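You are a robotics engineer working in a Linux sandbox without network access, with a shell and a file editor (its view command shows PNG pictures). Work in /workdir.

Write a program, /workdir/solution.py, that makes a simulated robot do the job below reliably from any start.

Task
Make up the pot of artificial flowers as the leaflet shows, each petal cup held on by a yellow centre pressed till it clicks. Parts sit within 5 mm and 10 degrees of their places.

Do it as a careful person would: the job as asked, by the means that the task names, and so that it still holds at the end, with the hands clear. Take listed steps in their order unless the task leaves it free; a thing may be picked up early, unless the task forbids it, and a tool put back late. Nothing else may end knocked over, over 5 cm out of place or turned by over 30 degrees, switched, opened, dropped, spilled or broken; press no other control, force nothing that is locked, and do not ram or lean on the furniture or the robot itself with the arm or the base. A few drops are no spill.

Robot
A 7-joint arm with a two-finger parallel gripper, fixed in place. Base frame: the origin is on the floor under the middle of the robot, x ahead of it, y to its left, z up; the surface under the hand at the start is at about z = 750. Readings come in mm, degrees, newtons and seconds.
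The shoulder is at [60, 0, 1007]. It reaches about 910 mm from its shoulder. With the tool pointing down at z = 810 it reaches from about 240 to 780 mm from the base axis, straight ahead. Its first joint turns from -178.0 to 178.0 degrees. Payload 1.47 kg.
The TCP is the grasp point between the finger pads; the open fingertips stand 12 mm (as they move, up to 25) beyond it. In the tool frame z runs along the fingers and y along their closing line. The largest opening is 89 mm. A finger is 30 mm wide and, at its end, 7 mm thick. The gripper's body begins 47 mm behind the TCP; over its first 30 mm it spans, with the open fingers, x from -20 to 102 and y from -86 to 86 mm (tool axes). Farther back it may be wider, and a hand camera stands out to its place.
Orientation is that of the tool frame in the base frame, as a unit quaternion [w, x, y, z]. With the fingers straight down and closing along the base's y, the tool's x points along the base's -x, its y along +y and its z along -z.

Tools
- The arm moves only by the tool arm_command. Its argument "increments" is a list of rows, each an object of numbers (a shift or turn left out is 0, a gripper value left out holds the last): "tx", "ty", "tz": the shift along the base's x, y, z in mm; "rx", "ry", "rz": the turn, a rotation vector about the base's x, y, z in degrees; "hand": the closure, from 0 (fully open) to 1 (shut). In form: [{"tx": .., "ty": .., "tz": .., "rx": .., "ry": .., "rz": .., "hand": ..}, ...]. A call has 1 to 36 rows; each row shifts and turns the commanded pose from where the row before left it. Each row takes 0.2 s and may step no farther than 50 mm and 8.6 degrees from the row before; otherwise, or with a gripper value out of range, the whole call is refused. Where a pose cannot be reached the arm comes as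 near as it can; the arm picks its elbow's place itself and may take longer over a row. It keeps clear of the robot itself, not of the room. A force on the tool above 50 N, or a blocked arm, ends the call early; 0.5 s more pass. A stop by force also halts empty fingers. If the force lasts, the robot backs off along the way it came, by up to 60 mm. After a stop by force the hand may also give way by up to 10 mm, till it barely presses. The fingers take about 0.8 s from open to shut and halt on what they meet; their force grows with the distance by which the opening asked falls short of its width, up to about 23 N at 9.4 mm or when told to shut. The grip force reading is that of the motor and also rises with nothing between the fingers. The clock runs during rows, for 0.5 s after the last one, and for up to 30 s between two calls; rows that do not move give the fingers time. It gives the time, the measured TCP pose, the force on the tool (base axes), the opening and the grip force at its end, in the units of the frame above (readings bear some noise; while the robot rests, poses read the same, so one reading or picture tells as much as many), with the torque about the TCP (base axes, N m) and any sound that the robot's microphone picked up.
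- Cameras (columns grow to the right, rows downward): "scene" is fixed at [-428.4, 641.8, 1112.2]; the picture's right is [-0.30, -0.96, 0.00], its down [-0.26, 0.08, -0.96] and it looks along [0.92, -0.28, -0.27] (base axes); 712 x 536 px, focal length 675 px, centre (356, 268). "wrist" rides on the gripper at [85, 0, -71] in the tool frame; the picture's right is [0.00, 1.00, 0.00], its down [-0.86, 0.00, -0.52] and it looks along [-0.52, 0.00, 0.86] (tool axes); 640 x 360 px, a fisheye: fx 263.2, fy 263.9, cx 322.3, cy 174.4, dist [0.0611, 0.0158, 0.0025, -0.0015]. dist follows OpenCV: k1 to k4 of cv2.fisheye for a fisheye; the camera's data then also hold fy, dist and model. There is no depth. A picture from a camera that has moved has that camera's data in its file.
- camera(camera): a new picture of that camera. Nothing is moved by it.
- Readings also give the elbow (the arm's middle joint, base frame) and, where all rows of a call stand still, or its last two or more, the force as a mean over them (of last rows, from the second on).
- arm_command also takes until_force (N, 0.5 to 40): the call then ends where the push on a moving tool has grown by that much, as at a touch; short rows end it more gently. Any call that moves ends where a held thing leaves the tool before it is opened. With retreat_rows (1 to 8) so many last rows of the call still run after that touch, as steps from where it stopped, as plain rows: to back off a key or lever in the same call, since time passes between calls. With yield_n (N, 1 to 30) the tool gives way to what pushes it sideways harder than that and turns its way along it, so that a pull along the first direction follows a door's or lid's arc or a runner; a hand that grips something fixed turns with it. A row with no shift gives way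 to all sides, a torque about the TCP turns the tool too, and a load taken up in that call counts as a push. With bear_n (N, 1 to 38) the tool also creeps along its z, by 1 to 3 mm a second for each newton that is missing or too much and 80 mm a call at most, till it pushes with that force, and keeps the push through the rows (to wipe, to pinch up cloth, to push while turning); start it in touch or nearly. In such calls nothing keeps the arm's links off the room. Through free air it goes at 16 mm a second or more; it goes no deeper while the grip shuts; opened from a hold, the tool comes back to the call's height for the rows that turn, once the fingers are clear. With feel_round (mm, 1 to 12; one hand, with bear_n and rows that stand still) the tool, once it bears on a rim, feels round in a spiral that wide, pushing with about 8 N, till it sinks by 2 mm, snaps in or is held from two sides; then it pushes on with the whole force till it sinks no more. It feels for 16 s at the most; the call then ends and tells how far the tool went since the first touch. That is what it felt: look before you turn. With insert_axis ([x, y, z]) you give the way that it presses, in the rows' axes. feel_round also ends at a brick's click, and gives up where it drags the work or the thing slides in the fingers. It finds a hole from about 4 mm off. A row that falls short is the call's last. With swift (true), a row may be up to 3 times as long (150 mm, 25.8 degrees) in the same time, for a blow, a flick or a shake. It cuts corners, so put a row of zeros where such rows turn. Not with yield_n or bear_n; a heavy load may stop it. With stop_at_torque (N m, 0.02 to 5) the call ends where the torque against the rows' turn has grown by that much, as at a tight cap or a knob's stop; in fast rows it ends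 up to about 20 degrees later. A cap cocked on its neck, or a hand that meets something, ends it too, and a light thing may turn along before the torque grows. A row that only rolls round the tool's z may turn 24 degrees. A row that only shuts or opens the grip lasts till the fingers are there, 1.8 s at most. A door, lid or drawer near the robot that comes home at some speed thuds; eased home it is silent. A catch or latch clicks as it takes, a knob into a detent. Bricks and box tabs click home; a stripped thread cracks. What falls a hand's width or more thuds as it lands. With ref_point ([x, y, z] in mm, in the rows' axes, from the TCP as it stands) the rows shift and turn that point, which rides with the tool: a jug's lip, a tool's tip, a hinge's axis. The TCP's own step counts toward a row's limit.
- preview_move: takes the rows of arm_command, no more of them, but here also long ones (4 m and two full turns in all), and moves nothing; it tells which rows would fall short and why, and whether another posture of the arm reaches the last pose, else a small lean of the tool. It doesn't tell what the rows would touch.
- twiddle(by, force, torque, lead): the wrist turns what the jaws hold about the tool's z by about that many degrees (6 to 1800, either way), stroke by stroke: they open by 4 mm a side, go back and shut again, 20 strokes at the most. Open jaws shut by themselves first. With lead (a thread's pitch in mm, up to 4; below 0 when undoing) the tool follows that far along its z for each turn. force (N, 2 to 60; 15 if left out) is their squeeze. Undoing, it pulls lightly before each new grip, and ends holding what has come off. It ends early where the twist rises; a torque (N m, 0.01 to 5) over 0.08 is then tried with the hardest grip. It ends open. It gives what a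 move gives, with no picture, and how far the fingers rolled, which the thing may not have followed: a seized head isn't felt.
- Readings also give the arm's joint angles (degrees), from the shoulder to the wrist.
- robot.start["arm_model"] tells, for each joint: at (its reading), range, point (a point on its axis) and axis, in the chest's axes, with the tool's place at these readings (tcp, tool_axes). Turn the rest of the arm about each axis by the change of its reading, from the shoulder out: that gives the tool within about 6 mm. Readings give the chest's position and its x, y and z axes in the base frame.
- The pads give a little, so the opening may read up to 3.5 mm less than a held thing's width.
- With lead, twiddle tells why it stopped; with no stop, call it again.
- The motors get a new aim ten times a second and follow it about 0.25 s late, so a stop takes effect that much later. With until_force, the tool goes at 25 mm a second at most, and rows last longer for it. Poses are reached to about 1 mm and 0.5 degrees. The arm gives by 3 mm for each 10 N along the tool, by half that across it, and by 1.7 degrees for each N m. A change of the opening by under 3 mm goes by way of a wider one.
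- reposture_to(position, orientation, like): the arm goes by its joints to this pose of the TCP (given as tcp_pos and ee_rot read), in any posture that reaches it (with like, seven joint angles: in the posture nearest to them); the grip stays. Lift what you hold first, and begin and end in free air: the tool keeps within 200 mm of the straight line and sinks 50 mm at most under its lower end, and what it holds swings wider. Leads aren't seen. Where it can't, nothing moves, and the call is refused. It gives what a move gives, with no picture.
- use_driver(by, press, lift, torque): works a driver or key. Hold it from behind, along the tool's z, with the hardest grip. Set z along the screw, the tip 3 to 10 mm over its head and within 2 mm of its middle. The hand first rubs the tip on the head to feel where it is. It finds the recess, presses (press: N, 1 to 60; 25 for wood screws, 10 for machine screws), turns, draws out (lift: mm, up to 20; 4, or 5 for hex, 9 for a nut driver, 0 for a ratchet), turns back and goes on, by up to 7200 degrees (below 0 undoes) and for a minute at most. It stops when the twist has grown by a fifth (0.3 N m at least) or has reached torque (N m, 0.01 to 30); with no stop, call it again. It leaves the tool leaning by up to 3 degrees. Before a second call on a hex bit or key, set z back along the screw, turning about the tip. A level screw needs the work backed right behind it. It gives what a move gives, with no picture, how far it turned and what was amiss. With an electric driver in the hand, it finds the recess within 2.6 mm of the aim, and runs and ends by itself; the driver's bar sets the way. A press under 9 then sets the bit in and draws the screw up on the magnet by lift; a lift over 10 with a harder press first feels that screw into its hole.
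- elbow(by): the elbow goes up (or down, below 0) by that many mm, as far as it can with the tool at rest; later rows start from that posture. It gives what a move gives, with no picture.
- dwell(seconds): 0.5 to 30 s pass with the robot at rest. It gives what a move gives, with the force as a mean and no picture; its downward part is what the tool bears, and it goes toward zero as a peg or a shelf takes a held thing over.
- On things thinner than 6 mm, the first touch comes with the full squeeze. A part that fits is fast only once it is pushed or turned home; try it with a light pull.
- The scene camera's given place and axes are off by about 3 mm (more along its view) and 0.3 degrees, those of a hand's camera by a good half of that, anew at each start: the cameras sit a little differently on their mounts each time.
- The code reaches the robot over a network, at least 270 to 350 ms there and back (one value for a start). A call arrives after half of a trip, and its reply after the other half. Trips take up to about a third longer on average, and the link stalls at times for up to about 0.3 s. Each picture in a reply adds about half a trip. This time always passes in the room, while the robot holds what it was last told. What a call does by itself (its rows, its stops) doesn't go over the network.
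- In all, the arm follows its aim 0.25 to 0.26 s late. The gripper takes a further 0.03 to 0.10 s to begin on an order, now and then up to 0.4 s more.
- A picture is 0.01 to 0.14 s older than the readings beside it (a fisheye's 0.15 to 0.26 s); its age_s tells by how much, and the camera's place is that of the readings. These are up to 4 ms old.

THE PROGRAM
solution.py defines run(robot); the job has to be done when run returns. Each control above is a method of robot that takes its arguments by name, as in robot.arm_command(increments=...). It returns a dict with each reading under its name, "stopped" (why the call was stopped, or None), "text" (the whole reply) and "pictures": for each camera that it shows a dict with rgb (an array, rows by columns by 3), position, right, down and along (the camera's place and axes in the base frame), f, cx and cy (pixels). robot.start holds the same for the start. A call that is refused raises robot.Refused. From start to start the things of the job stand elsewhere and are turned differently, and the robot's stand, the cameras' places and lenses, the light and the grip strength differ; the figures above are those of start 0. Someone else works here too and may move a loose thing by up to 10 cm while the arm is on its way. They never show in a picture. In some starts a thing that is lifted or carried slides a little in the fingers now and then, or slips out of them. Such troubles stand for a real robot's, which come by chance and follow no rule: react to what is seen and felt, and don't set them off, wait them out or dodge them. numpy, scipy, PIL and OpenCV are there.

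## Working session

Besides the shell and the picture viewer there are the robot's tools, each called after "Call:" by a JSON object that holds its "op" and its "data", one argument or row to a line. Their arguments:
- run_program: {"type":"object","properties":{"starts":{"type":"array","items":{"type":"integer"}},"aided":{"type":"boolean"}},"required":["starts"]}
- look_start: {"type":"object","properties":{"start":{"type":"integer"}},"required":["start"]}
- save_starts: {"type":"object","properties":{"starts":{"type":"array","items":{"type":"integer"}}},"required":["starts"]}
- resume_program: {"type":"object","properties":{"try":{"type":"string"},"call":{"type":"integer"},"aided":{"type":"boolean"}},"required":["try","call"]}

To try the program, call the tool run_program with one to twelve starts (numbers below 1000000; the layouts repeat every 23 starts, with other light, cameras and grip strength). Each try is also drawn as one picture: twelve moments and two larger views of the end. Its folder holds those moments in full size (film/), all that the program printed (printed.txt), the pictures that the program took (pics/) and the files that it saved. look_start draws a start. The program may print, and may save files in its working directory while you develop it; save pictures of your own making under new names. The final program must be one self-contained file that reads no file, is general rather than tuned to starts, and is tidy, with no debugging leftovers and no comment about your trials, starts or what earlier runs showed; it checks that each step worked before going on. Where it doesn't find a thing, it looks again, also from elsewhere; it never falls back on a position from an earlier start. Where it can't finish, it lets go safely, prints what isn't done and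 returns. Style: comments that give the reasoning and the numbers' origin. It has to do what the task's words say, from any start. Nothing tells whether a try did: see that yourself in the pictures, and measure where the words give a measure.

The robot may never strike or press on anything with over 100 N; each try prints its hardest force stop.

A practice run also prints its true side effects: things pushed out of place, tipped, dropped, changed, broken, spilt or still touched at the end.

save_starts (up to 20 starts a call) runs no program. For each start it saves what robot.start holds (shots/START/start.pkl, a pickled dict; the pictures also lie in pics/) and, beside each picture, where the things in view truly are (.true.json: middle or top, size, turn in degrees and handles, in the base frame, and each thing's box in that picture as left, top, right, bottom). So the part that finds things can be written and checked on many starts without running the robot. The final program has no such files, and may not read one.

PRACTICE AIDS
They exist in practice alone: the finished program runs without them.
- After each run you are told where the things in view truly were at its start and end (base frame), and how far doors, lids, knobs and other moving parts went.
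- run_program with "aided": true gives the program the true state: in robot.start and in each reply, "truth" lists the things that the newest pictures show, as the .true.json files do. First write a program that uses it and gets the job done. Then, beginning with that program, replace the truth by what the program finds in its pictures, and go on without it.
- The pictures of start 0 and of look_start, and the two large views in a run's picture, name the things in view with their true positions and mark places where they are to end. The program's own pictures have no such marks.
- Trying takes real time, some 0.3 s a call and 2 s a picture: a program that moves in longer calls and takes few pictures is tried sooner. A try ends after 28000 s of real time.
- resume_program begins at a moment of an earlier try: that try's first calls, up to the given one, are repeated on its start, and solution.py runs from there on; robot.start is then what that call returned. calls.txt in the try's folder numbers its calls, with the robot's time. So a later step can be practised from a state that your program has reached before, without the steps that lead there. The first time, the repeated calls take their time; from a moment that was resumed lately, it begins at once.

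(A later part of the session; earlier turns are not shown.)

```bash
cd /workdir && cat src/h_job.py
```

```text
# ---------------------------------------------------------------------------------------------------------- the job

COUNTS = {POT: 1, BLOCK: 1, HOLDER: 9, SPRIG: 4, STEM: 4, SPIKE: 1, CUP: 4, CENTRE: 4}
# The leaflet's steps: each kind, and the block's holes that its parts go into or stand over.
STEPS = [(BLOCK, Block.MIDDLE), (SPRIG, Block.CORNERS), (STEM, Block.SIDES), (CUP, Block.SIDES),
         (CENTRE, Block.SIDES), (SPIKE, Block.MIDDLE)]
ON_STEM = {CUP: STEM, CENTRE: CUP}              # what has to be there first


class Joint:
    """How a part goes home: its `way` from the first touch to its seat, how far `short` of that a stop may seem to be,
    how far off it may be and still `enter`, the `force` that tells a stop, the `step` of a row while it feels its way,
    and the `play` that frees the fingers."""

    def __init__(self, way, short, enter, force, step, play):
        self.way, self.short, self.enter, self.force, self.step, self.play = way, short, enter, force, step, play

    def misses(self):
        """Where to try, in the tool's x and y: on the spot, then round it; first along x, where the camera is least sure."""
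        ring = [(0, 0), (0, 0), (1, 0), (-1, 0), (0, 1), (0, -1), (1.6, 1), (-1.6, -1), (1.6, -1), (-1.6, 1)]
        return np.array(ring) * self.enter


# Pocket 60.5 for a block of 58; holes of 7.9 for feet that taper to 2.6; sockets of 4.5 for pins that taper to 2.2. The
# depths are those at which the parts come to a stop.
JOINTS = {BLOCK: Joint(17.0, 4.0, 1.3, 7.0, 1.2, 8.0), SPRIG: Joint(31.0, 6.0, 2.3, 3.0, 1.5, 10.0),
          STEM: Joint(28.5, 6.0, 2.3, 3.0, 1.5, 12.0), SPIKE: Joint(26.5, 6.0, 2.3, 3.0, 1.5, 12.0),
          CUP: Joint(15.0, 8.0, 1.1, 2.5, 0.8, 10.0), CENTRE: Joint(9.5, None, 1.1, 3.0, 0.6, 6.0)}
# A 5.7 mm shaft in a 7.9 mm hole of that depth has 4 degrees of play, and its weight takes them up outward.
SAG = 4.0


class Job(Worker):
    """Makes up the pot. A place is a kind of part and a hole of the block."""

    def __init__(self, robot):
        super().__init__(robot)
        self.overview = []              # the first pictures of the table

    def part_at(self, kind, hole):
        return next((thing for thing in self.scene.all(kind) if thing.home == hole), None)

    # ---- getting to know the table

    def find_table(self):
        """Finds the mat, the leaflet behind it and the things on it."""
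        pictures = []
        for toward in (25, -15, 65, -55, 105):
            self.stand_over(toward)
            pictures.append(self.picture())
            mat = find_mat(pictures)
            if mat:
                break
        else:
            raise Missing("the mat with the parts is not to be seen")
        self.white = mat_colour(pictures, mat)
        self.scene = scene = Scene(mat)
        for picture in pictures:
            picture.classify(self.white)
        scene.find_leaflet(pictures)
        self.overview = pictures = pictures + self.survey()
        fit(mat, pictures, level_moves(3, 0.7))
        scene.find_leaflet(pictures)
        self.take_stock(pictures)

    def take_stock(self, pictures):
        """Looks in the pictures for every thing that is missing from what is known."""
        scene = self.scene
        known = list(scene.things)  #dev
        for kind, count in COUNTS.items():
            if kind is STEM and len(scene.all(STEM) + scene.all(SPIKE)) < COUNTS[STEM] + COUNTS[SPIKE]:
                scene.find_standing(pictures)
            if len(scene.all(kind)) < count:
                scene.find(kind, pictures, count - len(scene.all(kind)))
        log("stock", *[thing for thing in scene.things if thing not in known])  #dev

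    def calibrate(self):
        """Finds how the camera sits on its mount: seen with the hand turned and leaned in different ways, the block's
        holes have to come out at the same places. Then all else is placed anew in the first pictures."""
        scene, block = self.scene, self.need(BLOCK)[0]
        top, away = block.pose.along(BLOCK.height), bearing(block.middle)
        pictures = [self.look(top, distance, slant, [away + side], away + yaw) for distance, slant, side, yaw in
                    ((300, 20, 0, 0), (150, 15, 0, 0), (150, 20, 90, 90), (150, 35, 0, 0), (150, 20, -90, -90),
                     (150, 25, 90, -60))]
        mouths = np.array([BLOCK.hole(key).p for key in Block.CORNERS + Block.SIDES])
        seen = []
        for picture in pictures:
            alone = Thing(BLOCK, block.pose)
            if fit(alone, [picture], np.r_[shifts(3), turns(1.5)], slacks=(4.0, 2.0, 1.2, 1.0), pull=0.001) > 0.6:
                seen.append((picture, picture.project(alone.pose.to_world(mouths))))
        if len(seen) < len(pictures) - 1:
            raise Lost(block, "the stem block is not where it was taken to be")

        def unpack(guess):
            return (self.mount * Pose(guess[:3], turn(guess[3:6])),
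                    flat_pose(block.pose.p + guess[6:9], block.pose.yaw + guess[9]))

        def errors(guess):
            mount, pose = unpack(guess)
            off = [picture.pixels((picture.tool * mount).to_local(pose.to_world(mouths))) - pixels
                   for picture, pixels in seen]
            # Pixels are good to about 0.3; the mount to 2 mm and 0.2 degrees, by the robot's description.
            return np.r_[np.ravel(off) / 0.3, guess[:3] / 2, guess[3:6] / 0.2]
        result = least_squares(lambda guess: errors(guess - 10), np.full(10, 10.0), diff_step=0.003, loss="soft_l1")
        log("calibrate", len(seen), result.x - 10, "rms", np.sqrt(np.mean(result.fun ** 2)), block)  #dev
        if np.mean(result.fun ** 2) > 4:
            raise Lost(block, "the stem block has moved between the pictures")
        self.mount, block.pose = unpack(result.x - 10)
        for picture in self.overview:
            picture.camera = picture.tool * self.mount
        for thing in scene.things:
            if thing is not block:
                scene.fit_resting(thing, nearest(self.overview, thing.middle, 4), 0.7)
        self.take_stock(self.overview)

    def need(self, kind):
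        """The loose things of a kind; if none is known, they are looked for anew, from other places each time."""
        for spread, shift in ((70, 0), (30, 70), (-40, -70)):
            if not self.scene.loose(kind):
                self.take_stock(self.survey(spread, shift))
        if not self.scene.loose(kind):
            raise Missing(f"no {kind.name} is to be found")
        return self.scene.loose(kind)

    def search(self, thing):
        """Looks for a thing that has gone, first round where it was and then all over the table; the mat may have slid,
        too. A part that was put into the pot and shows nowhere else is taken to be there after all."""
        scene, kind = self.scene, thing.kind
        if thing.home is None:
            scene.things.remove(thing)
        spot = np.r_[thing.middle[:2], MAT_Z]
        # A long part may have stayed upright on the pot; from 380 mm the fingers pass over it.
        pictures = [self.look(spot, 380 if kind.long else 300, 22, [bearing(spot) + side]) for side in (0, 120, -120)]
        others = list(scene.things)
        scene.find(kind, pictures, 1)
        if scene.things == others and kind.long:
            pictures += [self.look(spot + UP * 80, 340, 40, [bearing(spot) + side]) for side in (-70, 180, 70)]
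            scene.find_leaning(kind, pictures, spot)
        if scene.things == others:
            pictures += self.survey(50)
            mat = Thing(MAT, scene.mat.pose)
            if fit(mat, pictures, level_moves(6, 1.5)) > match(scene.mat, pictures) + 0.15:
                change = mat.pose * scene.mat.pose.inverse()
                for each in scene.things + [scene.mat]:
                    each.pose = change * each.pose
            if kind in (STEM, SPIKE):
                scene.find_standing(pictures)
            if scene.things == others:
                scene.find(kind, pictures, 1)
        log("search", *[thing for thing in scene.things if thing not in others])  #dev
        if thing.home and scene.things != others:
            scene.things.remove(thing)
        scene.ghosts.append(Thing(kind, thing.pose))
        self.take_stock(pictures)

    # ---- the places

    def seat(self, kind, hole):
        """The pose of a part that is home in a place."""
        if kind is BLOCK:
            return self.need(POT)[0].pose * Pose(UP * Pot.POCKET_FLOOR)
        if kind in ON_STEM:
            return self.part_at(STEM, hole).pose * Pose(UP * (CUP_SEAT if kind is CUP else CENTRE_SEAT))
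        return self.scene.all(BLOCK)[0].pose * BLOCK.hole(hole) * Pose(-UP * JOINTS[kind].way)

    def carriers(self, kind, hole):
        """What the fingers come close to by design: the pot round the block, the flower under a cup or a centre."""
        if kind is BLOCK:
            return self.scene.all(POT)
        return [self.part_at(below, hole) for below in (STEM, CUP) if kind in ON_STEM]

    def move_pot(self, change):
        for thing in self.scene.things:
            if thing.kind is POT or thing.home is not None:
                thing.pose = change * thing.pose

    def track_pot(self, picture, gain=0.08):
        """Fits the pot, or the block's empty holes once that is in; False if they do not show. The pot seldom moves, so
        what is known stands unless the picture suits another pose better by `gain`."""
        seen = Thing(POT, self.scene.all(POT)[0].pose)
        block = self.part_at(BLOCK, (0, 0))
        if block:
            keys = [key for key in Block.CORNERS + Block.SIDES + Block.MIDDLE
                    if not any(self.part_at(kind, key) for kind in (SPRIG, STEM, SPIKE))
                    and picture.shows(block.pose.to_world(BLOCK.hole(key).p))]
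            if not keys:
                return False
            seen = Thing(Holes(keys), block.pose)
        known, before = seen.pose, match(seen, [picture])
        score = fit(seen, [picture], level_moves(1.5, 1.0))
        log("track", seen, seen.pose.p - known.p, wrap(seen.pose.yaw - known.yaw), before, len(keys) if block else 0)  #dev
        if score > max(before + gain, 0.5):
            self.move_pot(seen.pose * known.inverse())
        return score > 0.4

    def find_pot(self):
        """Looks down at the pot between the flowers; where it has been moved, finds it by its rim."""
        def look_down(distance):
            pot = self.scene.all(POT)[0]
            return self.look(pot.middle, distance, 8, pot.pose.yaw + np.arange(45, 360, 90.0))

        if self.track_pot(look_down(290)):
            return
        pot, table = self.scene.all(POT)[0], Scene(self.scene.mat)
        table.leaflet = self.scene.leaflet
        pictures = [self.look(pot.middle, 320, 15, [bearing(pot.middle) + side]) for side in (90, -90)]
        tries = [table.explain(POT, place, pictures) for place in table.signs(POT, pictures)[:6] + [pot.middle]]
        found = max(filter(None, tries), key=lambda thing: thing.score, default=None)
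        log("find pot", found)  #dev
        if not found or found.score < (0.25 if length(found.middle - pot.middle) < 5 else 0.35):
            raise Setback("the pot is not to be seen")
        self.move_pot(flat_pose(found.pose.p, pot.pose.yaw + wrap(found.pose.yaw - pot.pose.yaw, 90)) * pot.pose.inverse())
        self.track_pot(look_down(270), 0.0)

    def track_stem(self, hole, pictures):
        """Fits a stem, which leans loosely in its hole, and moves its cup along with it; False if it does not show."""
        stem, cup = self.part_at(STEM, hole), self.part_at(CUP, hole)
        seen = Thing(FLOWER if cup else STEM, stem.pose, sunk=85.0)
        moves = np.r_[turns(2.0, stem.pose.R.T[:2]), shifts(0.5 if len(pictures) > 1 else 0.05, stem.pose.z)]
        fit(seen, pictures, moves, stem.pose.along(stem.sunk / 2), (6.0, 3.0, 1.5, 1.0), contrast=0.8 if cup else 0.4)
        log("stem", seen, "tip moved", seen.pose.along(126) - stem.pose.along(126), [match(seen, [p]) for p in pictures])  #dev
        if max(match(seen, [picture]) for picture in pictures) < (0.2 if cup else 0.4):
            return False
        stem.pose = seen.pose
        if cup:
            cup.pose = self.seat(CUP, hole)
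        return True

    # ---- one part

    def fetch(self, kind, hole):
        """Picks up the loose part that is easiest to take to the place. One that cannot be taken there as it lies is
        first carried to a free spot."""
        def shifting(hold):
            return self.placing(kind, hold.pose, hold.width + 8, spots, [thing])[0]

        seats, carriers = [(0.0, self.seat(kind, hole))], self.carriers(kind, hole)
        inserting = {hold: self.placing(kind, hold.pose, hold.width + 8, seats, carriers)[0] for hold in HOLDS[kind]}
        least = min(hold.cost + cost for hold, cost in inserting.items())
        if least == np.inf:
            raise Setback("the hand cannot get to its place")
        thing = None
        for _ in range(6):
            plans = [(min(self.picking(each, HOLDS[kind], inserting.get)[0] - least,
                          7 + self.picking(each, SHIFTING_HOLDS[kind])[0]), each) for each in self.need(kind)]
            inspected, thing = thing, min(plans, key=lambda plan: plan[0])[1]
            if thing is not inspected:
                self.inspect(thing)
            cost, direct = self.picking(thing, HOLDS[kind], inserting.get)
            log("fetch", thing, "cost", cost, least, [plan[0] for plan in plans])  #dev
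            if cost > least + 8:
                spots = self.free_seats(thing)
                shift_cost, shift = self.picking(thing, SHIFTING_HOLDS[kind] + HOLDS[kind], shifting)
                log("shift", shift_cost, len(spots))  #dev
                if min(shift_cost, cost - least) > 22:
                    self.nudge(thing)
                    continue
                if shift_cost + least + 1 < cost:
                    self.grasp(thing, *shift[1:])
                    self.put_down(spots)
                    continue
            self.grasp(thing, *direct[1:])
            return self.measure_clearly()
        raise Setback(f"the {kind.name} cannot be grasped where it is")

    def sight(self, kind, hole, tool):
        """Pictures of the stem that a held part is to go on; once the part is over it, it hides the pin. From over the
        pot's middle a bare head shows against the plain mat."""
        seat = self.seat(kind, hole)
        if kind is CUP:
            return [self.look(seat.p, 150, 18, [bearing(seat.z) + side]) for side in (130, -130)]
        return [self.look(seat.p, 150, 25, bearing(tool.R[:, 0]) + np.array([80, -80]))]

    def approach(self, kind, hole):
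        """Brings the held part over its place and sights that anew. Returns the tool's pose for the part at home."""
        for last in (False, True):
            seat = self.seat(kind, hole)
            _, best = self.placing(kind, self.in_hand, self.hold.width + 8, [(0.0, seat)],
                                   [self.held, *self.carriers(kind, hole)])
            if best is None:
                raise Setback(f"the {kind.name} cannot be put in as it is held")
            tool = best[1]
            pictures = self.sight(kind, hole, tool) if kind in ON_STEM else []
            if kind is BLOCK:
                self.track_pot(self.look(self.scene.all(POT)[0].middle, 200, 5, [bearing(tool.R[:, 0])]), 0.0)
            self.travel(tool.moved(seat.z * (JOINTS[kind].way + (30 if kind in ON_STEM else 22))))
            pictures.append(self.picture())
            if not kind.long:
                self.measure_held(pictures[-1])
                held = self.in_hand.to_world(kind.balls[:, :3])
                pictures = [picture.without([picture.tool.to_world(held)]) for picture in pictures]
            if self.track_stem(hole, pictures) if kind in ON_STEM else self.track_pot(pictures[-1]) or last:
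                return self.aligned(kind, tool, self.in_hand, self.seat(kind, hole))
            if not last:
                self.find_pot()
        raise Lost(self.part_at(ON_STEM[kind], hole), f"the {ON_STEM[kind].name} is not in its place")

    def push(self, kind, tool, seat):
        """Sets the held part over its place and pushes it in by feel. True if it came home: a centre clicks, the
        others come to a stop at their full depth."""
        arm, joint = self.arm, JOINTS[kind]
        over = tool.moved(seat.z * (joint.way + 3))
        if arm.feel(over, 4, joint.force):
            arm.settle(over, self.in_hand.p, seat.z, joint.enter / 3)
            arm.feel(tool.moved(-seat.z * 6), joint.step, joint.force)
        foot = seat.to_local(arm.pose.to_world(self.in_hand.p))
        log("push", kind.name, "foot", frame(seat.z, arm.pose.R[:, 0]).T @ seat.R @ foot, "force", arm.pose.R.T @ arm.force, bool(arm.stopped), [l for l in arm.text.split("\n") if "heard" in l])  #dev
        if "snap" in arm.text if kind is CENTRE else arm.stopped and foot[2] < joint.short:
            return True
        arm.feel(arm.aim.moved(seat.z * max(joint.way + 8 - foot[2], 1)), 4, 10)
        return False

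    def insert(self, kind, hole):
        """Takes the held part to its place, and tries until it is home. After a miss it may have slid in the fingers."""
        joint, thing = JOINTS[kind], self.held
        for number, miss in enumerate(joint.misses()):
            if number % 3 == 1 and kind.long:
                self.measure_clearly()
            tool, seat = self.approach(kind, hole), self.seat(kind, hole)
            if self.caught_by_pin():
                self.measure_clearly()
            elif self.push(kind, tool.moved(frame(seat.z, tool.R[:, 0])[:, :2] @ miss), seat):
                self.release(joint.play)
                thing.home, thing.pose = hole, seat
                if kind.long:
                    thing.sunk, pivot = joint.way, seat.along(joint.way / 2)
                    axes = turn(unit(np.cross(UP, seat.z)) * SAG * (kind is STEM)) @ seat.R
                    thing.pose = Pose(pivot - axes[:, 2] * joint.way / 2, axes)
                return
        raise Setback(f"the {kind.name} does not go in")

    def shows_home(self, thing, picture):
        if thing.kind is BLOCK:
            return self.track_pot(picture, 0.0)
        if thing.kind is CUP:
            return self.track_stem(thing.home, [picture])
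        rod = self.part_at(STEM, thing.home) if thing.kind is CENTRE else thing
        seen = Thing(thing.kind, thing.pose, sunk=thing.sunk + 40 * (thing.kind in (STEM, SPIKE)))
        fit(seen, [picture], turns(2.0, thing.pose.R.T[:2]), rod.pose.along(rod.sunk / 2))
        log("check", seen, seen.middle - thing.middle)  #dev
        return seen.score > 0.35

    def check(self, thing):
        """Looks whether a part stands in its place now that the fingers are off it; in doubt, from two more sides."""
        outward = bearing(thing.pose.z)
        if not self.shows_home(thing, self.picture()) and \
                not any(self.shows_home(thing, self.look(thing.middle, 170, 22, [outward + side])) for side in (130, -130)):
            raise Lost(thing, f"the {thing.kind.name} did not stay in its place")

    def recover(self, setback):
        """Empties the hand after a setback, and finds again what has gone."""
        arm, lost = self.arm, [setback.thing] if isinstance(setback, Lost) else []
        if self.held and not arm.holding:
            self.held.pose = arm.pose * self.in_hand
            lost, self.held = lost + [self.held], None
        try:
            if self.held:
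                self.put_down()
        except Lost as gone:
            lost.append(gone.thing)
        for thing in lost:
            self.search(thing)

    def ready_for(self, kind, hole):
        """Whether a place is empty, and what it rests on is there."""
        under = self.part_at(ON_STEM[kind], hole) if kind in ON_STEM else kind is BLOCK or self.part_at(BLOCK, (0, 0))
        return bool(under) and not self.part_at(kind, hole)

    def fill(self, kind, hole):
        """Gets a part into a place."""
        log("==", kind.name, hole)  #dev
        if self.ready_for(kind, hole):
            self.fetch(kind, hole)
            self.insert(kind, hole)
            self.check(self.part_at(kind, hole))
            self.arm.wary = False

    # ---- the whole

    def persist(self, step, *arguments):
        """Does a step, with a few fresh starts after setbacks; the last round only clears up. True if it was done."""
        setback = None
        for left in range(9, -1, -1):
            try:
                self.recover(setback)
                if left:
                    step(*arguments)
                return left > 0
            except Missing as why:
                print(f"Left out: {why}.")
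                break
            except Setback as why:
                print(f"Setback: {why}.")
                setback = why
        return False

    def stand_clear(self):
        """Ends with the hand empty and high over the table. What found no free spot is set down where it hangs."""
        if self.arm.holding:
            self.arm.feel(self.arm.aim.moved(UP * (TABLE_Z - self.arm.aim.p[2])), 4, 2)
            self.release(10)
        self.stand_over(bearing(self.arm.pose.p))

    def make_up(self):
        """Takes the steps in order, and goes round once more for what was left out. Returns the places left empty."""
        places = [(kind, hole) for kind, holes in STEPS for hole in holes]
        if self.persist(self.find_table) and self.persist(self.need, POT) and self.persist(self.calibrate):
            for place in 2 * places:
                if self.ready_for(*place):
                    self.persist(self.fill, *place)
            places = [place for place in places if not self.part_at(*place)]
        try:
            self.stand_clear()
        except Setback as why:
            print(f"The hand could not be raised: {why}.")
        return places


def run(robot):
    empty = Job(robot).make_up()
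    for kind, hole in empty:
        print(f"Not done: the {kind.name} " + ("in the pot." if kind is BLOCK else f"at hole {hole} of the block."))
    if not empty:
        print("The pot of flowers is made up.")
```

```bash
cd /workdir && cat src/e_find.py src/d_fit.py
```

```text
# ---------------------------------------------------------------------------------------------------------- finding

def top_view(pictures, colour, points):
    """One colour's map over a table of level points: the mean of the pictures, the near ones counting most."""
    total, weights = np.zeros(points.shape[:2]), np.zeros(points.shape[:2])
    for picture in pictures:
        weight = picture.shows(points) * (300 / length(points - picture.camera.p)) ** 4
        total += weight * picture.read(colour, picture.project(points))
        weights += weight
    return total / (weights + 1e-6), weights > 0


def level_grid(pose, xs, ys):
    return pose.to_world(np.stack(np.meshgrid(xs, ys, [0.0], indexing="ij"), -1)[:, :, 0])


def find_mat(pictures):
    """The mat: a rectangle without wood just inside its edge and with wood just outside. None if none shows."""
    step = 5.0
    points = level_grid(Pose(UP * MAT_Z), np.arange(-500, 1000, step), np.arange(-1000, 1000, step))
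    bare, seen = top_view(pictures, BARE, points)
    bare = np.where(seen, bare, 0.5).astype(np.float32)
    best = (-1.0, None)
    for yaw in np.arange(-90, 90, 2.5):
        reach = np.arange(-390, 391, step)
        beyond = (np.abs(level_grid(flat_pose(0 * UP, -yaw), reach, reach)[..., :2]) - MAT_HALF).max(-1)
        inside, outside = np.abs(beyond + 14) < 12, np.abs(beyond - 12) < 10
        scores = cv2.filter2D(bare, -1, (inside / inside.sum() - outside / outside.sum()).astype(np.float32))
        if scores.max() > best[0]:
            place = points[np.unravel_index(scores.argmax(), scores.shape)]
            best = (scores.max(), flat_pose(place, yaw + 180 * (heading(yaw) @ place < 0)))
    mat = Thing(MAT, best[1])
    return mat if fit(mat, pictures, level_moves(6, 1.5)) > 0.55 else None


def mat_colour(pictures, mat):
    """The mat's red, green and blue, with green as 1. It is grey, so this is the light's and the camera's cast."""
    points = level_grid(mat.pose, np.arange(-150, 150, 8.0), np.arange(-300, 300, 8.0)).reshape(-1, 3)
    colours = []
    for picture in pictures:
        at = np.round(picture.project(points[picture.shows(points)])).astype(int)
        colours.append(picture.rgb[at[:, 1], at[:, 0]] + 0.5)
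    colours = np.concatenate(colours)
    colours = colours[colours[:, 1] > 0.85 * np.median(colours[:, 1])]
    return np.median(colours / colours[:, 1:2], 0)


def by_score(things):
    return sorted(things, key=lambda thing: -thing.score)


def nearest(pictures, point, count):
    showing = [picture for picture in pictures if picture.shows(point)]
    return sorted(showing, key=lambda picture: length(picture.camera.p - point))[:count]


def wrong_way_round(centre, views):
    """A centre's outline is much the same either way round. One that stands on its head shows its socket as a dark
    disc, which scores near 1 where stamens score about 0.45. Of one that lies, the end with the stamens is speckled."""
    if abs(centre.pose.z[2]) > 0.7:
        socket = Thing(SOCKET, Pose(centre.middle + UP * 12))
        return (fit(socket, views, shifts(0.5), slacks=(3.0, 3.0)) > 0.8) != (centre.tilt > 90)
    patch, evidence = level_grid(Pose(0 * UP), np.linspace(7, 12, 11), np.linspace(-3.6, 3.6, 11)), 0.0
    for view in views:
        toward = frame(centre.pose.z, view.camera.p - centre.middle)
        head, foot = (centre.middle + 3 * toward[:, 0] + patch[..., :1] * toward[:, 2] * end + patch[..., 1:2] * toward[:, 1]
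                      for end in (1, -1))
        evidence += np.log(view.speckle(head) / view.speckle(foot))
    log("speckle", evidence)  #dev
    return evidence < 0


# How each kind may rest: (tilt, its spread, most height above the ground), the usual way first. Parts may lean on
# other things or hang over the mat's edge.
RESTS = {POT: [(0, 0, 0)], BLOCK: [(0, 0, 0), (90, 0, 0), (180, 0, 0)], HOLDER: [(0, 0, 0)],
         SPRIG: [(78, 5, 0), (75, 15, 12), (115, 15, 8)],
         STEM: [(88, 2, 0), (85, 18, 15)], SPIKE: [(88, 2, 0), (85, 15, 15)],
         CUP: [(0, 0, 0), (30, 12, 2), (180, 0, 0)], CENTRE: [(0, 0, 0), (90, 0, 0)]}
# What shows of it from above: (colour, height above the mat, size of the patch, how much it stands out at the least).
SIGNS = {POT: [(GREEN, 60, 60, 0.3)], BLOCK: [(GREEN, 34, 44, 0.35)], HOLDER: [(TAN, 28, 16, 0.27)],
         SPRIG: [(GREEN, 18, 22, 0.2)], STEM: [(GREEN, 3, 10, 0.2)], SPIKE: [(LIME, 4, 14, 0.24)],
         CUP: [(LIME, 6, 12, 0.12), (PALE, 8, 36, 0.25)], CENTRE: [(YELLOW, 3, 10, 0.15)]}
LEAST_SCORE = {POT: 0.55, BLOCK: 0.45, HOLDER: 0.35, SPRIG: 0.4, STEM: 0.45, SPIKE: 0.45, CUP: 0.35, CENTRE: 0.5}


class Scene:
    """What is known of the table: the mat, the leaflet and the things."""

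    def __init__(self, mat):
        self.mat, self.leaflet, self.things = mat, None, []
        self.ghosts = []                # things that a closer look did not bear out

    def all(self, kind):
        return [thing for thing in self.things if thing.kind is kind]

    def loose(self, kind):
        return [thing for thing in self.all(kind) if thing.home is None]

    def beyond_mat(self, points):
        return (np.abs(self.mat.pose.to_local(points)[..., :2]) - MAT_HALF).max(-1)

    def ground(self, points):
        return np.where(self.beyond_mat(points) < 0, MAT_Z, TABLE_Z)

    def grounds(self, point):
        """The heights that the ground may have at a point; near the mat's edge there are two."""
        return np.unique(self.ground(point + heading([0, 90, 180, 270]) * 8))

    def before_leaflet(self, points):
        """How far points are from the leaflet, taken as a wedge 200 mm deep behind its leaning face."""
        x, y, z = np.moveaxis(self.leaflet.pose.to_local(points), -1, 0)
        return np.max([z * sin(LEAFLET_LEAN) - x * cos(LEAFLET_LEAN), np.abs(y) - LEAFLET_HALF,
                       z - LEAFLET_SLOPE * cos(LEAFLET_LEAN), x - 200], 0)

    def find_leaflet(self, pictures):
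        """The leaflet stands behind the mat. Where it doesn't show, the whole strip behind the mat is kept off."""
        behind = self.mat.pose * Pose([MAT_HALF[0] + 60, 0, TABLE_Z - MAT_Z])
        tries = [Thing(LEAFLET, behind.moved(behind.R[:, 1] * side)) for side in (-70, 0, 70)]
        for leaflet in tries:
            fit(leaflet, pictures, np.r_[shifts(25, behind.R.T[:2]), turns(5, UP)], slacks=(20, 8, 2))
        self.leaflet = by_score(tries)[0]
        if self.leaflet.score < 0.4:
            self.leaflet.pose = behind.moved(behind.R[:, 0] * -40)

    def unexplained(self, pictures, but=None):
        """The pictures without what the known things cover in them."""
        shapes = [thing.balls()[:, :3] for thing in self.things if thing is not but]
        return [picture.without(shapes) for picture in pictures]

    def signs(self, kind, pictures):
        """Places that have the kind's colour and no known thing, best first. The holders are part of the mat; a loose
        thing may have rolled off it and been moved by another 100 mm, but then it has wood round it."""
        step, places, reach = 2.5, [], MAT_HALF + (0 if kind is HOLDER else 180)
        grid = level_grid(self.mat.pose, *(np.arange(-h, h, step) for h in reach))
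        bare, seen = top_view(pictures, BARE, grid)
        on_table = ndimage.uniform_filter(np.maximum(seen - bare, self.beyond_mat(grid) < 0), int(80 / step)) > 0.3
        pictures = self.unexplained(pictures)
        for colour, height, size, least in SIGNS[kind]:
            points = grid + UP * height
            shown, _ = top_view(pictures, colour, points)
            patch = ndimage.uniform_filter(shown, int(size / step) | 1)
            around = ndimage.uniform_filter(shown, int(3 * size / step) | 1)
            patch = ndimage.gaussian_filter(patch - around, 1)
            peaks = (patch == ndimage.maximum_filter(patch, int(size / step) | 1)) & (patch > least)
            peaks &= on_table & (self.before_leaflet(points) > -12)
            places += zip(patch[peaks], points[peaks])
        return [place for _, place in sorted(places, key=lambda found: -found[0])]

    def resting(self, kind, place, rest, views):
        """The likeliest of many random poses in which a kind may rest with its middle about over a place. A box's
        outline changes as it turns, so it is tried sector by sector."""
        tilt, spread, raised = rest
        sector, count = (360, 1500 if kind.long else 200) if kind.round else (15, 50)
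        sparse, best = kind.balls[::max(len(kind.balls) // 60, 1)], []
        for yaw in np.arange(0, 360 if tilt == 90 else 90, sector):
            axes = turn(UP * RANDOM.uniform(yaw, yaw + sector, (count, 1))) \
                @ turn(heading(90) * RANDOM.normal(tilt, spread, (count, 1)))
            middles = place + RANDOM.standard_normal((count, 3)) * SIGNS[kind][0][2] / 6
            lowest = (axes[:, 2] @ (sparse[:, :3] - UP * kind.middle).T - sparse[:, 3]).min(1)
            middles[:, 2] = self.ground(middles) - (lowest if tilt else -kind.middle) + RANDOM.uniform(0, raised, count)
            feet = middles - axes[..., 2] * kind.middle
            scores = Outline(Thing(kind, Pose(feet[0], axes[0])), views, 4.0).score(feet, axes)
            best += [Thing(kind, Pose(feet[i], axes[i]), scores[i]) for i in np.argsort(-scores)[:2]]
        return [thing for thing in by_score(best)[:2 if kind.long else 1] if thing.score > 0.5 * LEAST_SCORE[kind]]

    def fit_resting(self, thing, views, size=1.0, slacks=(4.0, 2.0, 1.0)):
        """Fits a loose thing, which may be off by about 3 mm times `size`. The ground's height is known better than
        pictures tell it, so a thing is taken to stand flat on it unless they plainly say otherwise; at the mat's edge,
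        where it may lean, less is enough."""
        kind = thing.kind
        if thing.sunk:
            moves = np.r_[shifts(2 * size, np.eye(3)[:2]), turns(0.5, np.eye(3)[:2]), shifts(0.5, UP)]
            return fit(thing, views, moves, contrast=0.5)
        if not kind.round:
            moves = np.r_[level_moves(3 * size, 4 * size), shifts(0.7 * size, UP)]
        elif kind is CENTRE:
            moves = np.r_[level_moves(3 * size, 10 * size * (thing.tilt > 45)), shifts(1.5 * size, UP)]
        else:
            moves = free_moves(thing, 3 * size, (8 if kind is CUP else 4) * size)
        fit(thing, views, moves, slacks=slacks)
        tilt = 90 * round(thing.tilt / 90)
        if not kind.long and abs(thing.tilt - tilt) < 20:
            axes = swing(thing.pose.z, leaning(tilt, bearing(thing.pose.z))) @ thing.pose.R
            middle = thing.pose.along(kind.height / 2)
            rise = (kind.balls[:, 0] + kind.balls[:, 3]).max() if tilt == 90 else kind.height / 2
            flats = [Thing(kind, Pose(np.r_[middle[:2], ground + rise] - axes[:, 2] * kind.height / 2, axes))
                     for ground in self.grounds(middle)]
            for flat in flats:
                fit(flat, views, level_moves(1.5, 2.0 if tilt == 90 else 0.7), slacks=slacks[-2:])
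            if by_score(flats)[0].score > thing.score - (0.03 if abs(self.beyond_mat(middle)) < 16 else 0.08):
                thing.pose = by_score(flats)[0].pose
        # An upturned cup looks much like an upright one that hovers, a lying centre like a standing one that is buried.
        thing.score -= 0.1 * (kind is CUP and thing.balls()[:, 2].min() > MAT_Z + 12) + 0.2 * self.buried(thing)
        return thing.score

    def buried(self, thing):
        return any(end[2] < self.grounds(end).min() - 4 for end in (thing.pose.p, thing.pose.along(thing.kind.height)))

    def explain(self, kind, place, views):
        """The thing of that kind that suits the views best at a place, or None. A block's outline is the same either
        way round, so on its side it is tried both ways."""
        tries = [thing for rest in RESTS[kind] for thing in self.resting(kind, place, rest, views)]
        for thing in tries:
            self.fit_resting(thing, views, slacks=(3.0, 2.0, 1.5))
        for thing in [thing.upended() for thing in tries if kind is BLOCK and thing.tilt > 45]:
            self.fit_resting(thing, views, 0.5, slacks=(2.0, 1.5))
            tries.append(thing)
        if kind is BLOCK and tries and by_score(tries)[0].score < 0.75:
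            # It may lean on something; with three more ways to move, a fit has to be plainly better to count.
            tries.append(Thing(kind, by_score(tries)[0].pose))
            tries[-1].score = fit(tries[-1], views, np.r_[shifts(4), turns(10)], slacks=(6.0, 3.0, 2.0, 1.5)) - 0.08
        return next((thing for thing in by_score(tries) if not self.buried(thing)), None)

    def borne_out(self, thing, views, but=None):
        """Whether two views at least show a thing, in what the known things (`but` one) leave open."""
        least = LEAST_SCORE[thing.kind] + 0.1 * sum(ghost.kind is thing.kind and length(ghost.middle - thing.middle) < 15
                                                    for ghost in self.ghosts)
        views = self.unexplained(views, but)
        scores = sorted([0.0] + [match(thing, [view]) for view in views])
        return match(thing, views) > least and scores[-2] > 0.7 * least

    def find(self, kind, pictures, count):
        """Adds up to `count` things of a kind that are not known yet."""
        places = self.signs(kind, pictures)[:2 * count + 6]
        for thing in by_score(filter(None, [self.explain(kind, at, nearest(pictures, at, 4)) for at in places])):
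            if count and self.borne_out(thing, nearest(pictures, thing.middle, 4)):
                self.things.append(thing)
                count -= 1

    def find_leaning(self, kind, pictures, spot):
        """Adds a long part that has come down near a spot and leans on something. The points of the room that all
        pictures show green, where no known thing accounts for it, should lie on it; so poses through two of them are
        tried."""
        reach = np.arange(-180, 181, 3.5)
        grid = level_grid(Pose([*spot[:2], TABLE_Z]), reach, reach).reshape(-1, 3)
        points, green, count = grid + np.arange(10, 260, 3.5)[:, None, None] * UP, 0.0, 0
        for picture in self.unexplained(pictures):
            shows, at = picture.shows(points), picture.project(points)
            green, count = green + shows * np.maximum(picture.read(GREEN, at), picture.read(LIME, at)), count + shows
        points = points[(count > 2) & (green > 0.55 * count) & (self.before_leaflet(points) > 0)]
        log("leaning", len(points))  #dev
        if len(points) < 10:
            return
        views = nearest(pictures, np.median(points, 0), 5)
        first, second = points[RANDOM.integers(len(points), size=(2, 8000))]
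        axes = frame(second - first + RANDOM.normal(0, 1, first.shape), EAST)
        feet = first - axes[..., 2] * RANDOM.uniform(0, kind.height, (len(first), 1))
        scores = Outline(Thing(kind, Pose(np.median(points, 0) - UP * kind.height / 2)), views, 4.0).score(feet, axes)
        tries = [Thing(kind, Pose(feet[i], axes[i])) for i in np.argsort(-scores)[:8]]
        for thing in tries:
            self.fit_resting(thing, views)
        log("tries", *by_score(tries)[:3])  #dev
        self.things += [thing for thing in by_score(tries) if not self.buried(thing) and self.borne_out(thing, views)][:1]

    def find_standing(self, pictures):
        """Adds the stems and the spike that stand in holders."""
        for holder in self.all(HOLDER):
            foot = holder.pose.along(HOLDER_FLOOR)
            if any(length(thing.pose.p - foot) < 12 for thing in self.all(STEM) + self.all(SPIKE)):
                continue
            views = nearest(pictures, foot + UP * 100, 4)
            tries = [Thing(kind, Pose(foot), sunk=HOLDER.height - HOLDER_FLOOR + 6) for kind in (STEM, SPIKE)]
            for thing in tries:
                fit(thing, views, np.r_[shifts(1.5, np.eye(3)[:2]), turns(1.0, np.eye(3)[:2])], slacks=(3.0, 1.5))
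            self.things += [thing for thing in by_score(tries)[:1] if thing.score > 0.2]


# ---------------------------------------------------------------------------------------------------------- fitting

RANDOM = np.random.default_rng(0)


def climb(score, start, spread, rounds, count):
    """Cross-entropy search: draw candidates, keep the best sixth, draw the next ones like those."""
    mean, cover = start, spread
    for _ in range(rounds):
        drawn = mean + RANDOM.standard_normal((count, len(mean))) @ np.linalg.cholesky(cover).T
        drawn[0] = mean
        best = drawn[np.argsort(-score(drawn))[:count // 6]]
        mean = best.mean(0)
        cover = 0.75 * np.atleast_2d(np.cov(best.T)) + 0.25 * cover + 1e-8 * np.eye(len(mean))
    return mean, cover


class Outline:
    """A thing's edges as some pictures should show them, ready to score many poses near the present one. `slack` is the
    half width of the edges in pixels. Colours fail in shadow and at a grazing view, so for a thing whose place is
    nearly known, any contrast may count too, by the share `contrast`."""

    def __init__(self, thing, pictures, slack, contrast=0.0):
        self.round, self.views, self.contrast = thing.kind.round, [], contrast
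        for picture in pictures:
            eye = picture.camera.p
            pose = Pose(thing.pose.p, frame(thing.pose.z, eye - thing.pose.p)) if self.round else thing.pose
            edges = thing.edges(pose.to_local(eye), slack * length(eye - thing.middle) / picture.focal[0])
            keep = picture.shows(pose.to_world(edges.inner)) & picture.shows(pose.to_world(edges.outer))
            if keep.sum() > 0.25 * len(keep):
                self.views.append((picture, edges.only(keep)))
        self.weight = sum(edges.weight.clip(0).sum() for _, edges in self.views)

    def score(self, places, axes):
        """The share (up to 1) of the outline that the pictures bear out, for each pose."""
        total = np.zeros(len(places))
        for picture, edges in self.views:
            at, look = picture.camera.p, picture.camera.R
            turned = frame(axes[..., 2], at - places) if self.round else axes
            seen, origin = np.swapaxes(turned, -1, -2) @ look, (places - at)[:, None] @ look
            inner, outer = (picture.pixels(points @ seen + origin) for points in (edges.inner, edges.outer))
            step = picture.read(edges.colour, inner) - picture.read(edges.colour, outer)
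            step = np.where(edges.colour == DARK, np.tanh(step * 10), step)
            if self.contrast:
                step += self.contrast * (picture.contrast(inner, outer) - step)
            total += np.where(edges.weight < 0, step.clip(0), step) @ edges.weight
        return total / max(self.weight, 1.0)


def shifts(size, axes=np.eye(3)):
    return np.c_[np.atleast_2d(axes) * size, 0 * np.atleast_2d(axes)]


def turns(size, axes=np.eye(3)):
    return np.c_[0 * np.atleast_2d(axes), np.atleast_2d(axes) * size]


def level_moves(shift, yaw):
    return np.r_[shifts(shift, np.eye(3)[:2]), turns(yaw, UP)]


def free_moves(thing, shift, tilt):
    return np.r_[shifts(shift), turns(tilt, thing.pose.R.T[:2])]


def fit(thing, pictures, moves, pivot=None, slacks=(4.0, 2.0, 1.0), pull=0.003, contrast=0.0):
    """Moves the thing to where its outline suits the pictures best, and returns that score. Each row of `moves` is one
    way that it may be off (a shift and a turn about `pivot`), of about the size expected. A slight `pull` toward the
    present pose settles what the pictures leave open."""
    start = thing.pose
    pivot = thing.middle if pivot is None else pivot

    def poses(amounts):
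        steps = amounts @ moves
        turned = turn(steps[:, 3:])
        return pivot + steps[:, :3] + turned @ (start.p - pivot), turned @ start.R

    mean, cover = np.zeros(len(moves)), np.eye(len(moves))
    for slack in slacks:
        outline = Outline(thing, pictures, slack, contrast)
        if not outline.views:
            break
        mean, cover = climb(lambda amounts: outline.score(*poses(amounts)) - pull * (amounts ** 2).sum(1),
                            mean, cover, 5, 40 + 16 * len(moves))
        cover = cover * 2
        thing.pose = Pose(*(each[0] for each in poses(mean[None])))
    thing.score = match(thing, pictures, contrast)
    return thing.score


def match(thing, pictures, contrast=0.0):
    return Outline(thing, pictures, 2.0, contrast).score(thing.pose.p[None], thing.pose.R[None])[0]
```

```bash
cd /workdir && cat src/a_geom.py src/b_picture.py
```

```text
"""Makes up the pot of artificial flowers in the order of the leaflet.

The leaflet's steps: the stem block into the pot, four leaf sprigs into the corner holes, four flower stems into the
edge holes, a petal cup on each stem, a yellow centre on each cup, and the bud spike into the middle hole.

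Every part goes the same way: find it from above, fit its outline in close pictures, choose a grasp that is clear both
where it lies and where it goes, measure it again in the fingers, push it home by feel, let go and look at the result.
Lengths are in mm, angles in degrees, forces in N.
"""
import copy

import cv2
import numpy as np
from scipy import ndimage
from scipy.optimize import least_squares
from scipy.spatial import cKDTree
from scipy.spatial.transform import Rotation

cv2.setNumThreads(1)
log = lambda *a: None  #dev

# ---------------------------------------------------------------------------------------------------------- geometry

UP = np.array([0.0, 0.0, 1.0])
EAST = np.array([1.0, 0.0, 0.0])


def unit(v):
    v = np.asarray(v, float)
    return v / (np.linalg.norm(v, axis=-1, keepdims=True) + 1e-12)


def length(v):
    return np.linalg.norm(v, axis=-1)


def sin(deg):
    return np.sin(np.radians(deg))


def cos(deg):
    return np.cos(np.radians(deg))


def wrap(deg, period=360.0):
    return (deg + period / 2) % period - period / 2


def heading(deg):
    """The level unit vector(s) at that angle from the base's x."""
    deg = np.asarray(deg, float)
    return np.stack([cos(deg), sin(deg), 0 * deg], -1)


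def bearing(v):
    return np.degrees(np.arctan2(v[..., 1], v[..., 0]))


def angle(a, b):
    return np.degrees(np.arccos(np.clip(np.sum(unit(a) * unit(b), -1), -1, 1)))


def leaning(tilt, toward):
    """The unit vector that leans from upright by `tilt` toward the bearing `toward`."""
    tilt = np.asarray(tilt, float)[..., None]
    return UP * cos(tilt) + heading(toward) * sin(tilt)


def turn(vector):
    """Rotation matrix of a rotation vector."""
    return Rotation.from_rotvec(np.radians(vector)).as_matrix()


def turn_vector(matrix):
    return np.degrees(Rotation.from_matrix(matrix).as_rotvec())


def swing(a, b):
    """The smallest rotation that takes direction a to direction b."""
    return turn(unit(np.cross(a, b)) * angle(a, b))


def frame(z, x=None):
    """Axes (as columns) with that z, and x as near to the given one as may be."""
    z = unit(z)
    if x is None:
        x = np.where(np.abs(z[..., :1]) < 0.9, EAST, UP)
    x = unit(x - z * np.sum(x * z, -1, keepdims=True))
    z = np.broadcast_to(z, x.shape)
    return np.stack([x, np.cross(z, x), z], -1)


class Pose:
    """A place and axes. A round part's pose has its origin at the foot and z along it; `a * b` chains poses."""

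    def __init__(self, p, R=None):
        self.p = np.array(p, float)
        self.R = np.eye(3) if R is None else np.array(R, float)

    def __mul__(self, other):
        return Pose(self.p + self.R @ other.p, self.R @ other.R)

    def inverse(self):
        return Pose(-self.R.T @ self.p, self.R.T)

    def to_world(self, points):
        return np.asarray(points, float) @ self.R.T + self.p

    def to_local(self, points):
        return (np.asarray(points, float) - self.p) @ self.R

    def moved(self, shift):
        return Pose(self.p + shift, self.R)

    def along(self, s):
        return self.p + self.z * s

    @property
    def z(self):
        return self.R[:, 2]

    @property
    def yaw(self):
        return bearing(self.R[:, 0])


def flat_pose(p, yaw):
    return Pose(p, turn(UP * yaw))


def ramp(value, zero, one):
    """0 at `zero`, 1 at `one`, straight between and level beyond."""
    return np.clip((value - zero) / (one - zero), 0, 1)


# ---------------------------------------------------------------------------------------------------------- the hand

FULL_OPENING = 88.9
CAMERA_AT = np.array([85.0, 0.0, -71.0])        # in the tool frame, from the robot's description
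WRIST_LENGTH = 250.0                            # about how far the wrist's joints lie behind the TCP
CAMERA_PITCH = 31.1                             # its view leans this far from the tool's z, toward the fingers


def tip_reach(opening):
    """How far the fingertips stand beyond the TCP: they swing on 55 mm links, from 12 (open) to 25 (shut)."""
    return np.sqrt(55.0 ** 2 - (opening / 2 - 9.0) ** 2) - 30.0


def hand_boxes(opening):
    """The half of the hand at y >= 0, as boxes [low corner, high corner] in the tool frame. Pad, finger, knuckle and
    links are as the hand's camera shows them; body, camera and wrist as the scene camera does."""
    y, z = opening / 2, tip_reach(opening)
    return np.array([
        [[-16, y, z - 48], [16, y + 7, z]],
        [[-9, y + 7, z - 48], [9, y + 14, z - 11]],
        [[-13, y + 5, z - 55], [13, y + 20, z - 41]],
        [[-10, y, z - 70], [10, y + 34, z - 52]],
        [[-10, 0, z - 90], [10, y + 48, z - 63]],
        [[-27, 0, -77], [27, 53, -47]],
        [[-38, 0, -150], [38, 53, -70]],
        [[-58, 0, -125], [-33, 30, -84]],
        [[72, 0, -108], [114, 18, -62]],
        [[36, 0, -138], [100, 12, -95]],
        [[-50, 0, -330], [50, 50, -150]]], float)


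def box_corners(boxes):
    """The corners of each box and of its mirror image across the closing plane: (2 x boxes, 8, 3)."""
    high = np.array(list(np.ndindex(2, 2, 2)), bool)
    corners = np.where(high, boxes[:, None, 1], boxes[:, None, 0])
    return np.concatenate([corners, corners * [1, -1, 1]])


# ---------------------------------------------------------------------------------------------------------- pictures

GREEN, OLIVE, LIME, YELLOW, TAN, PALE, DARK, BARE = range(8)


def band(value, low, high, soft):
    return ramp(value, low - soft, low + soft) * ramp(value, high + soft, high - soft)


class Picture:
    """A picture of the hand's fisheye camera, as soft maps (0 to 255) of the colours that tell the things apart."""

    def __init__(self, data, tool, opening, white, mount):
        self.rgb = data["rgb"]
        self.tool = tool
        self.camera = tool * mount
        self.focal = np.array([data["f"], data["fy"]], np.float32)
        self.middle = np.array([data["cx"], data["cy"]], np.float32)
        self.dist = [float(k) for k in data["dist"]]
        self.size = np.array(self.rgb.shape[1::-1], np.float32)
        self.shown = self.clear_of_hand(opening)
        self.classify(white)

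    def classify(self, white):
        """With the grey mat as white, ln(red/green) and ln(blue/green) are about the same in any light: stalks
        (-0.3, -0.75), the block (-0.55, -0.7), buds and cup discs (-0.15, -0.8), the spike's head (0, -0.9), centres
        (0.2, -1.3), holders (0.25, -0.4), petals (0, -0.15), the table (0.5, below -0.65). OLIVE is the green of the
        stalks without that of the block: it goes by the ratio of the two, which blur leaves alone."""
        logs = np.log(cv2.GaussianBlur(self.rgb.astype(np.float32), (0, 0), 0.6) / np.float32(white) + 3)
        red, blue = logs[..., 0] - logs[..., 1], logs[..., 2] - logs[..., 1]
        green = ramp(red, -0.02, -0.24) * ramp(blue, -0.05, -0.3)
        maps = [green,
                green * ramp(blue / np.minimum(red, -0.02), 1.45, 2.05),
                band(red, -0.27, 0.09, 0.05) * ramp(blue, -0.25, -0.65),
                band(red, 0.09, 0.34, 0.07) * ramp(blue, -0.35, -1.0),
                band(red, 0.13, 0.38, 0.06) * band(blue, -0.65, -0.18, 0.1),
                band(red, -0.1, 0.1, 0.04) * band(blue, -0.5, -0.055, 0.035),
                1 - logs[..., 1] / 6,
                ramp(blue, -0.7, -0.3)]
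        self.maps = (np.concatenate(maps) * 255).astype(np.uint8)
        # Brightness and the two ratios, scaled so that a plain edge (0.5, 0.2 and 0.3) is a step of 20 in each.
        tones = np.dstack([logs[..., 1] * 40, red * 100 + 128, blue * 67 + 200])
        self.tones = np.clip(tones, 0, 255).astype(np.uint8)

    def clear_of_hand(self, opening):
        """Which pixels show the room: not the fingers, the gripper's body (the last 25 rows) or the lens's rim."""
        rows, columns = self.rgb.shape[:2]
        shown = np.zeros((rows, columns), np.uint8)
        cv2.circle(shown, (int(self.middle[0]), int(self.middle[1])), int(1.17 * self.focal[0]), 1, -1)
        shown[-25:] = 0
        for corners in box_corners(hand_boxes(opening)[:5]):
            outline = cv2.convexHull(self.project(self.tool.to_world(corners)))
            cv2.fillConvexPoly(shown, np.round(outline).astype(np.int32), 0)
        return cv2.erode(shown, np.ones((3, 3), np.uint8), borderValue=0).astype(bool)

    def without(self, shapes):
        """A copy that does not show what the shapes (sets of points) cover, nor 6 pixels round them."""
        other, shown = copy.copy(self), self.shown.astype(np.uint8)
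        for points in shapes:
            outline = cv2.convexHull(np.round(self.project(points)).astype(np.int32))
            cv2.fillConvexPoly(shown, outline, 0)
            cv2.polylines(shown, [outline], True, 0, 12)
        other.shown = shown > 0
        return other

    def pixels(self, local):
        """Where points, given in the camera's frame, fall in the picture (OpenCV's fisheye model)."""
        local = local.astype(np.float32)
        radius = np.hypot(local[..., 0], local[..., 1]) + 1e-6
        off = np.arctan2(radius, local[..., 2])
        square = np.minimum(off * off, 2.0)
        k1, k2, k3, k4 = self.dist
        scale = off * (1 + square * (k1 + square * (k2 + square * (k3 + square * k4)))) / radius
        return local[..., :2] * scale[..., None] * self.focal + self.middle

    def project(self, points):
        return self.pixels(self.camera.to_local(points))

    def shows(self, points):
        at = np.clip(self.project(points) + 0.5, 0, self.size - 1).astype(int)
        return self.shown[at[..., 1], at[..., 0]]

    def read(self, colour, pixels):
        """The maps' values (0 to 1) at a table of pixels; `colour` is one map's number, or one for each column."""
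        at = np.clip(pixels, 0, self.size - 1)
        at[..., 1] += colour * self.size[1]
        return cv2.remap(self.maps, at, None, cv2.INTER_LINEAR) * np.float32(1 / 255)

    def speckle(self, points):
        """How much fine detail shows at a table of points: the brightness's Hessian, which is blind to straight edges."""
        logs = cv2.GaussianBlur(np.log(self.rgb[..., 1] + np.float32(10)), (0, 0), 0.7)
        xx, yy, xy = (cv2.Sobel(logs, -1, *order) for order in ((2, 0), (0, 2), (1, 1)))
        return cv2.remap(np.sqrt(np.abs(xx * yy - xy * xy)), self.project(points), None, cv2.INTER_LINEAR).mean() + 1e-4

    def contrast(self, pixels, others):
        """How unlike two tables of pixels look, whatever their colours: 0.5 for a plain edge, 1 at the most."""
        a, b = (cv2.remap(self.tones, at, None, cv2.INTER_LINEAR).astype(np.float32) for at in (pixels, others))
        step = length(a - b)
        return step / (step + 20)
```

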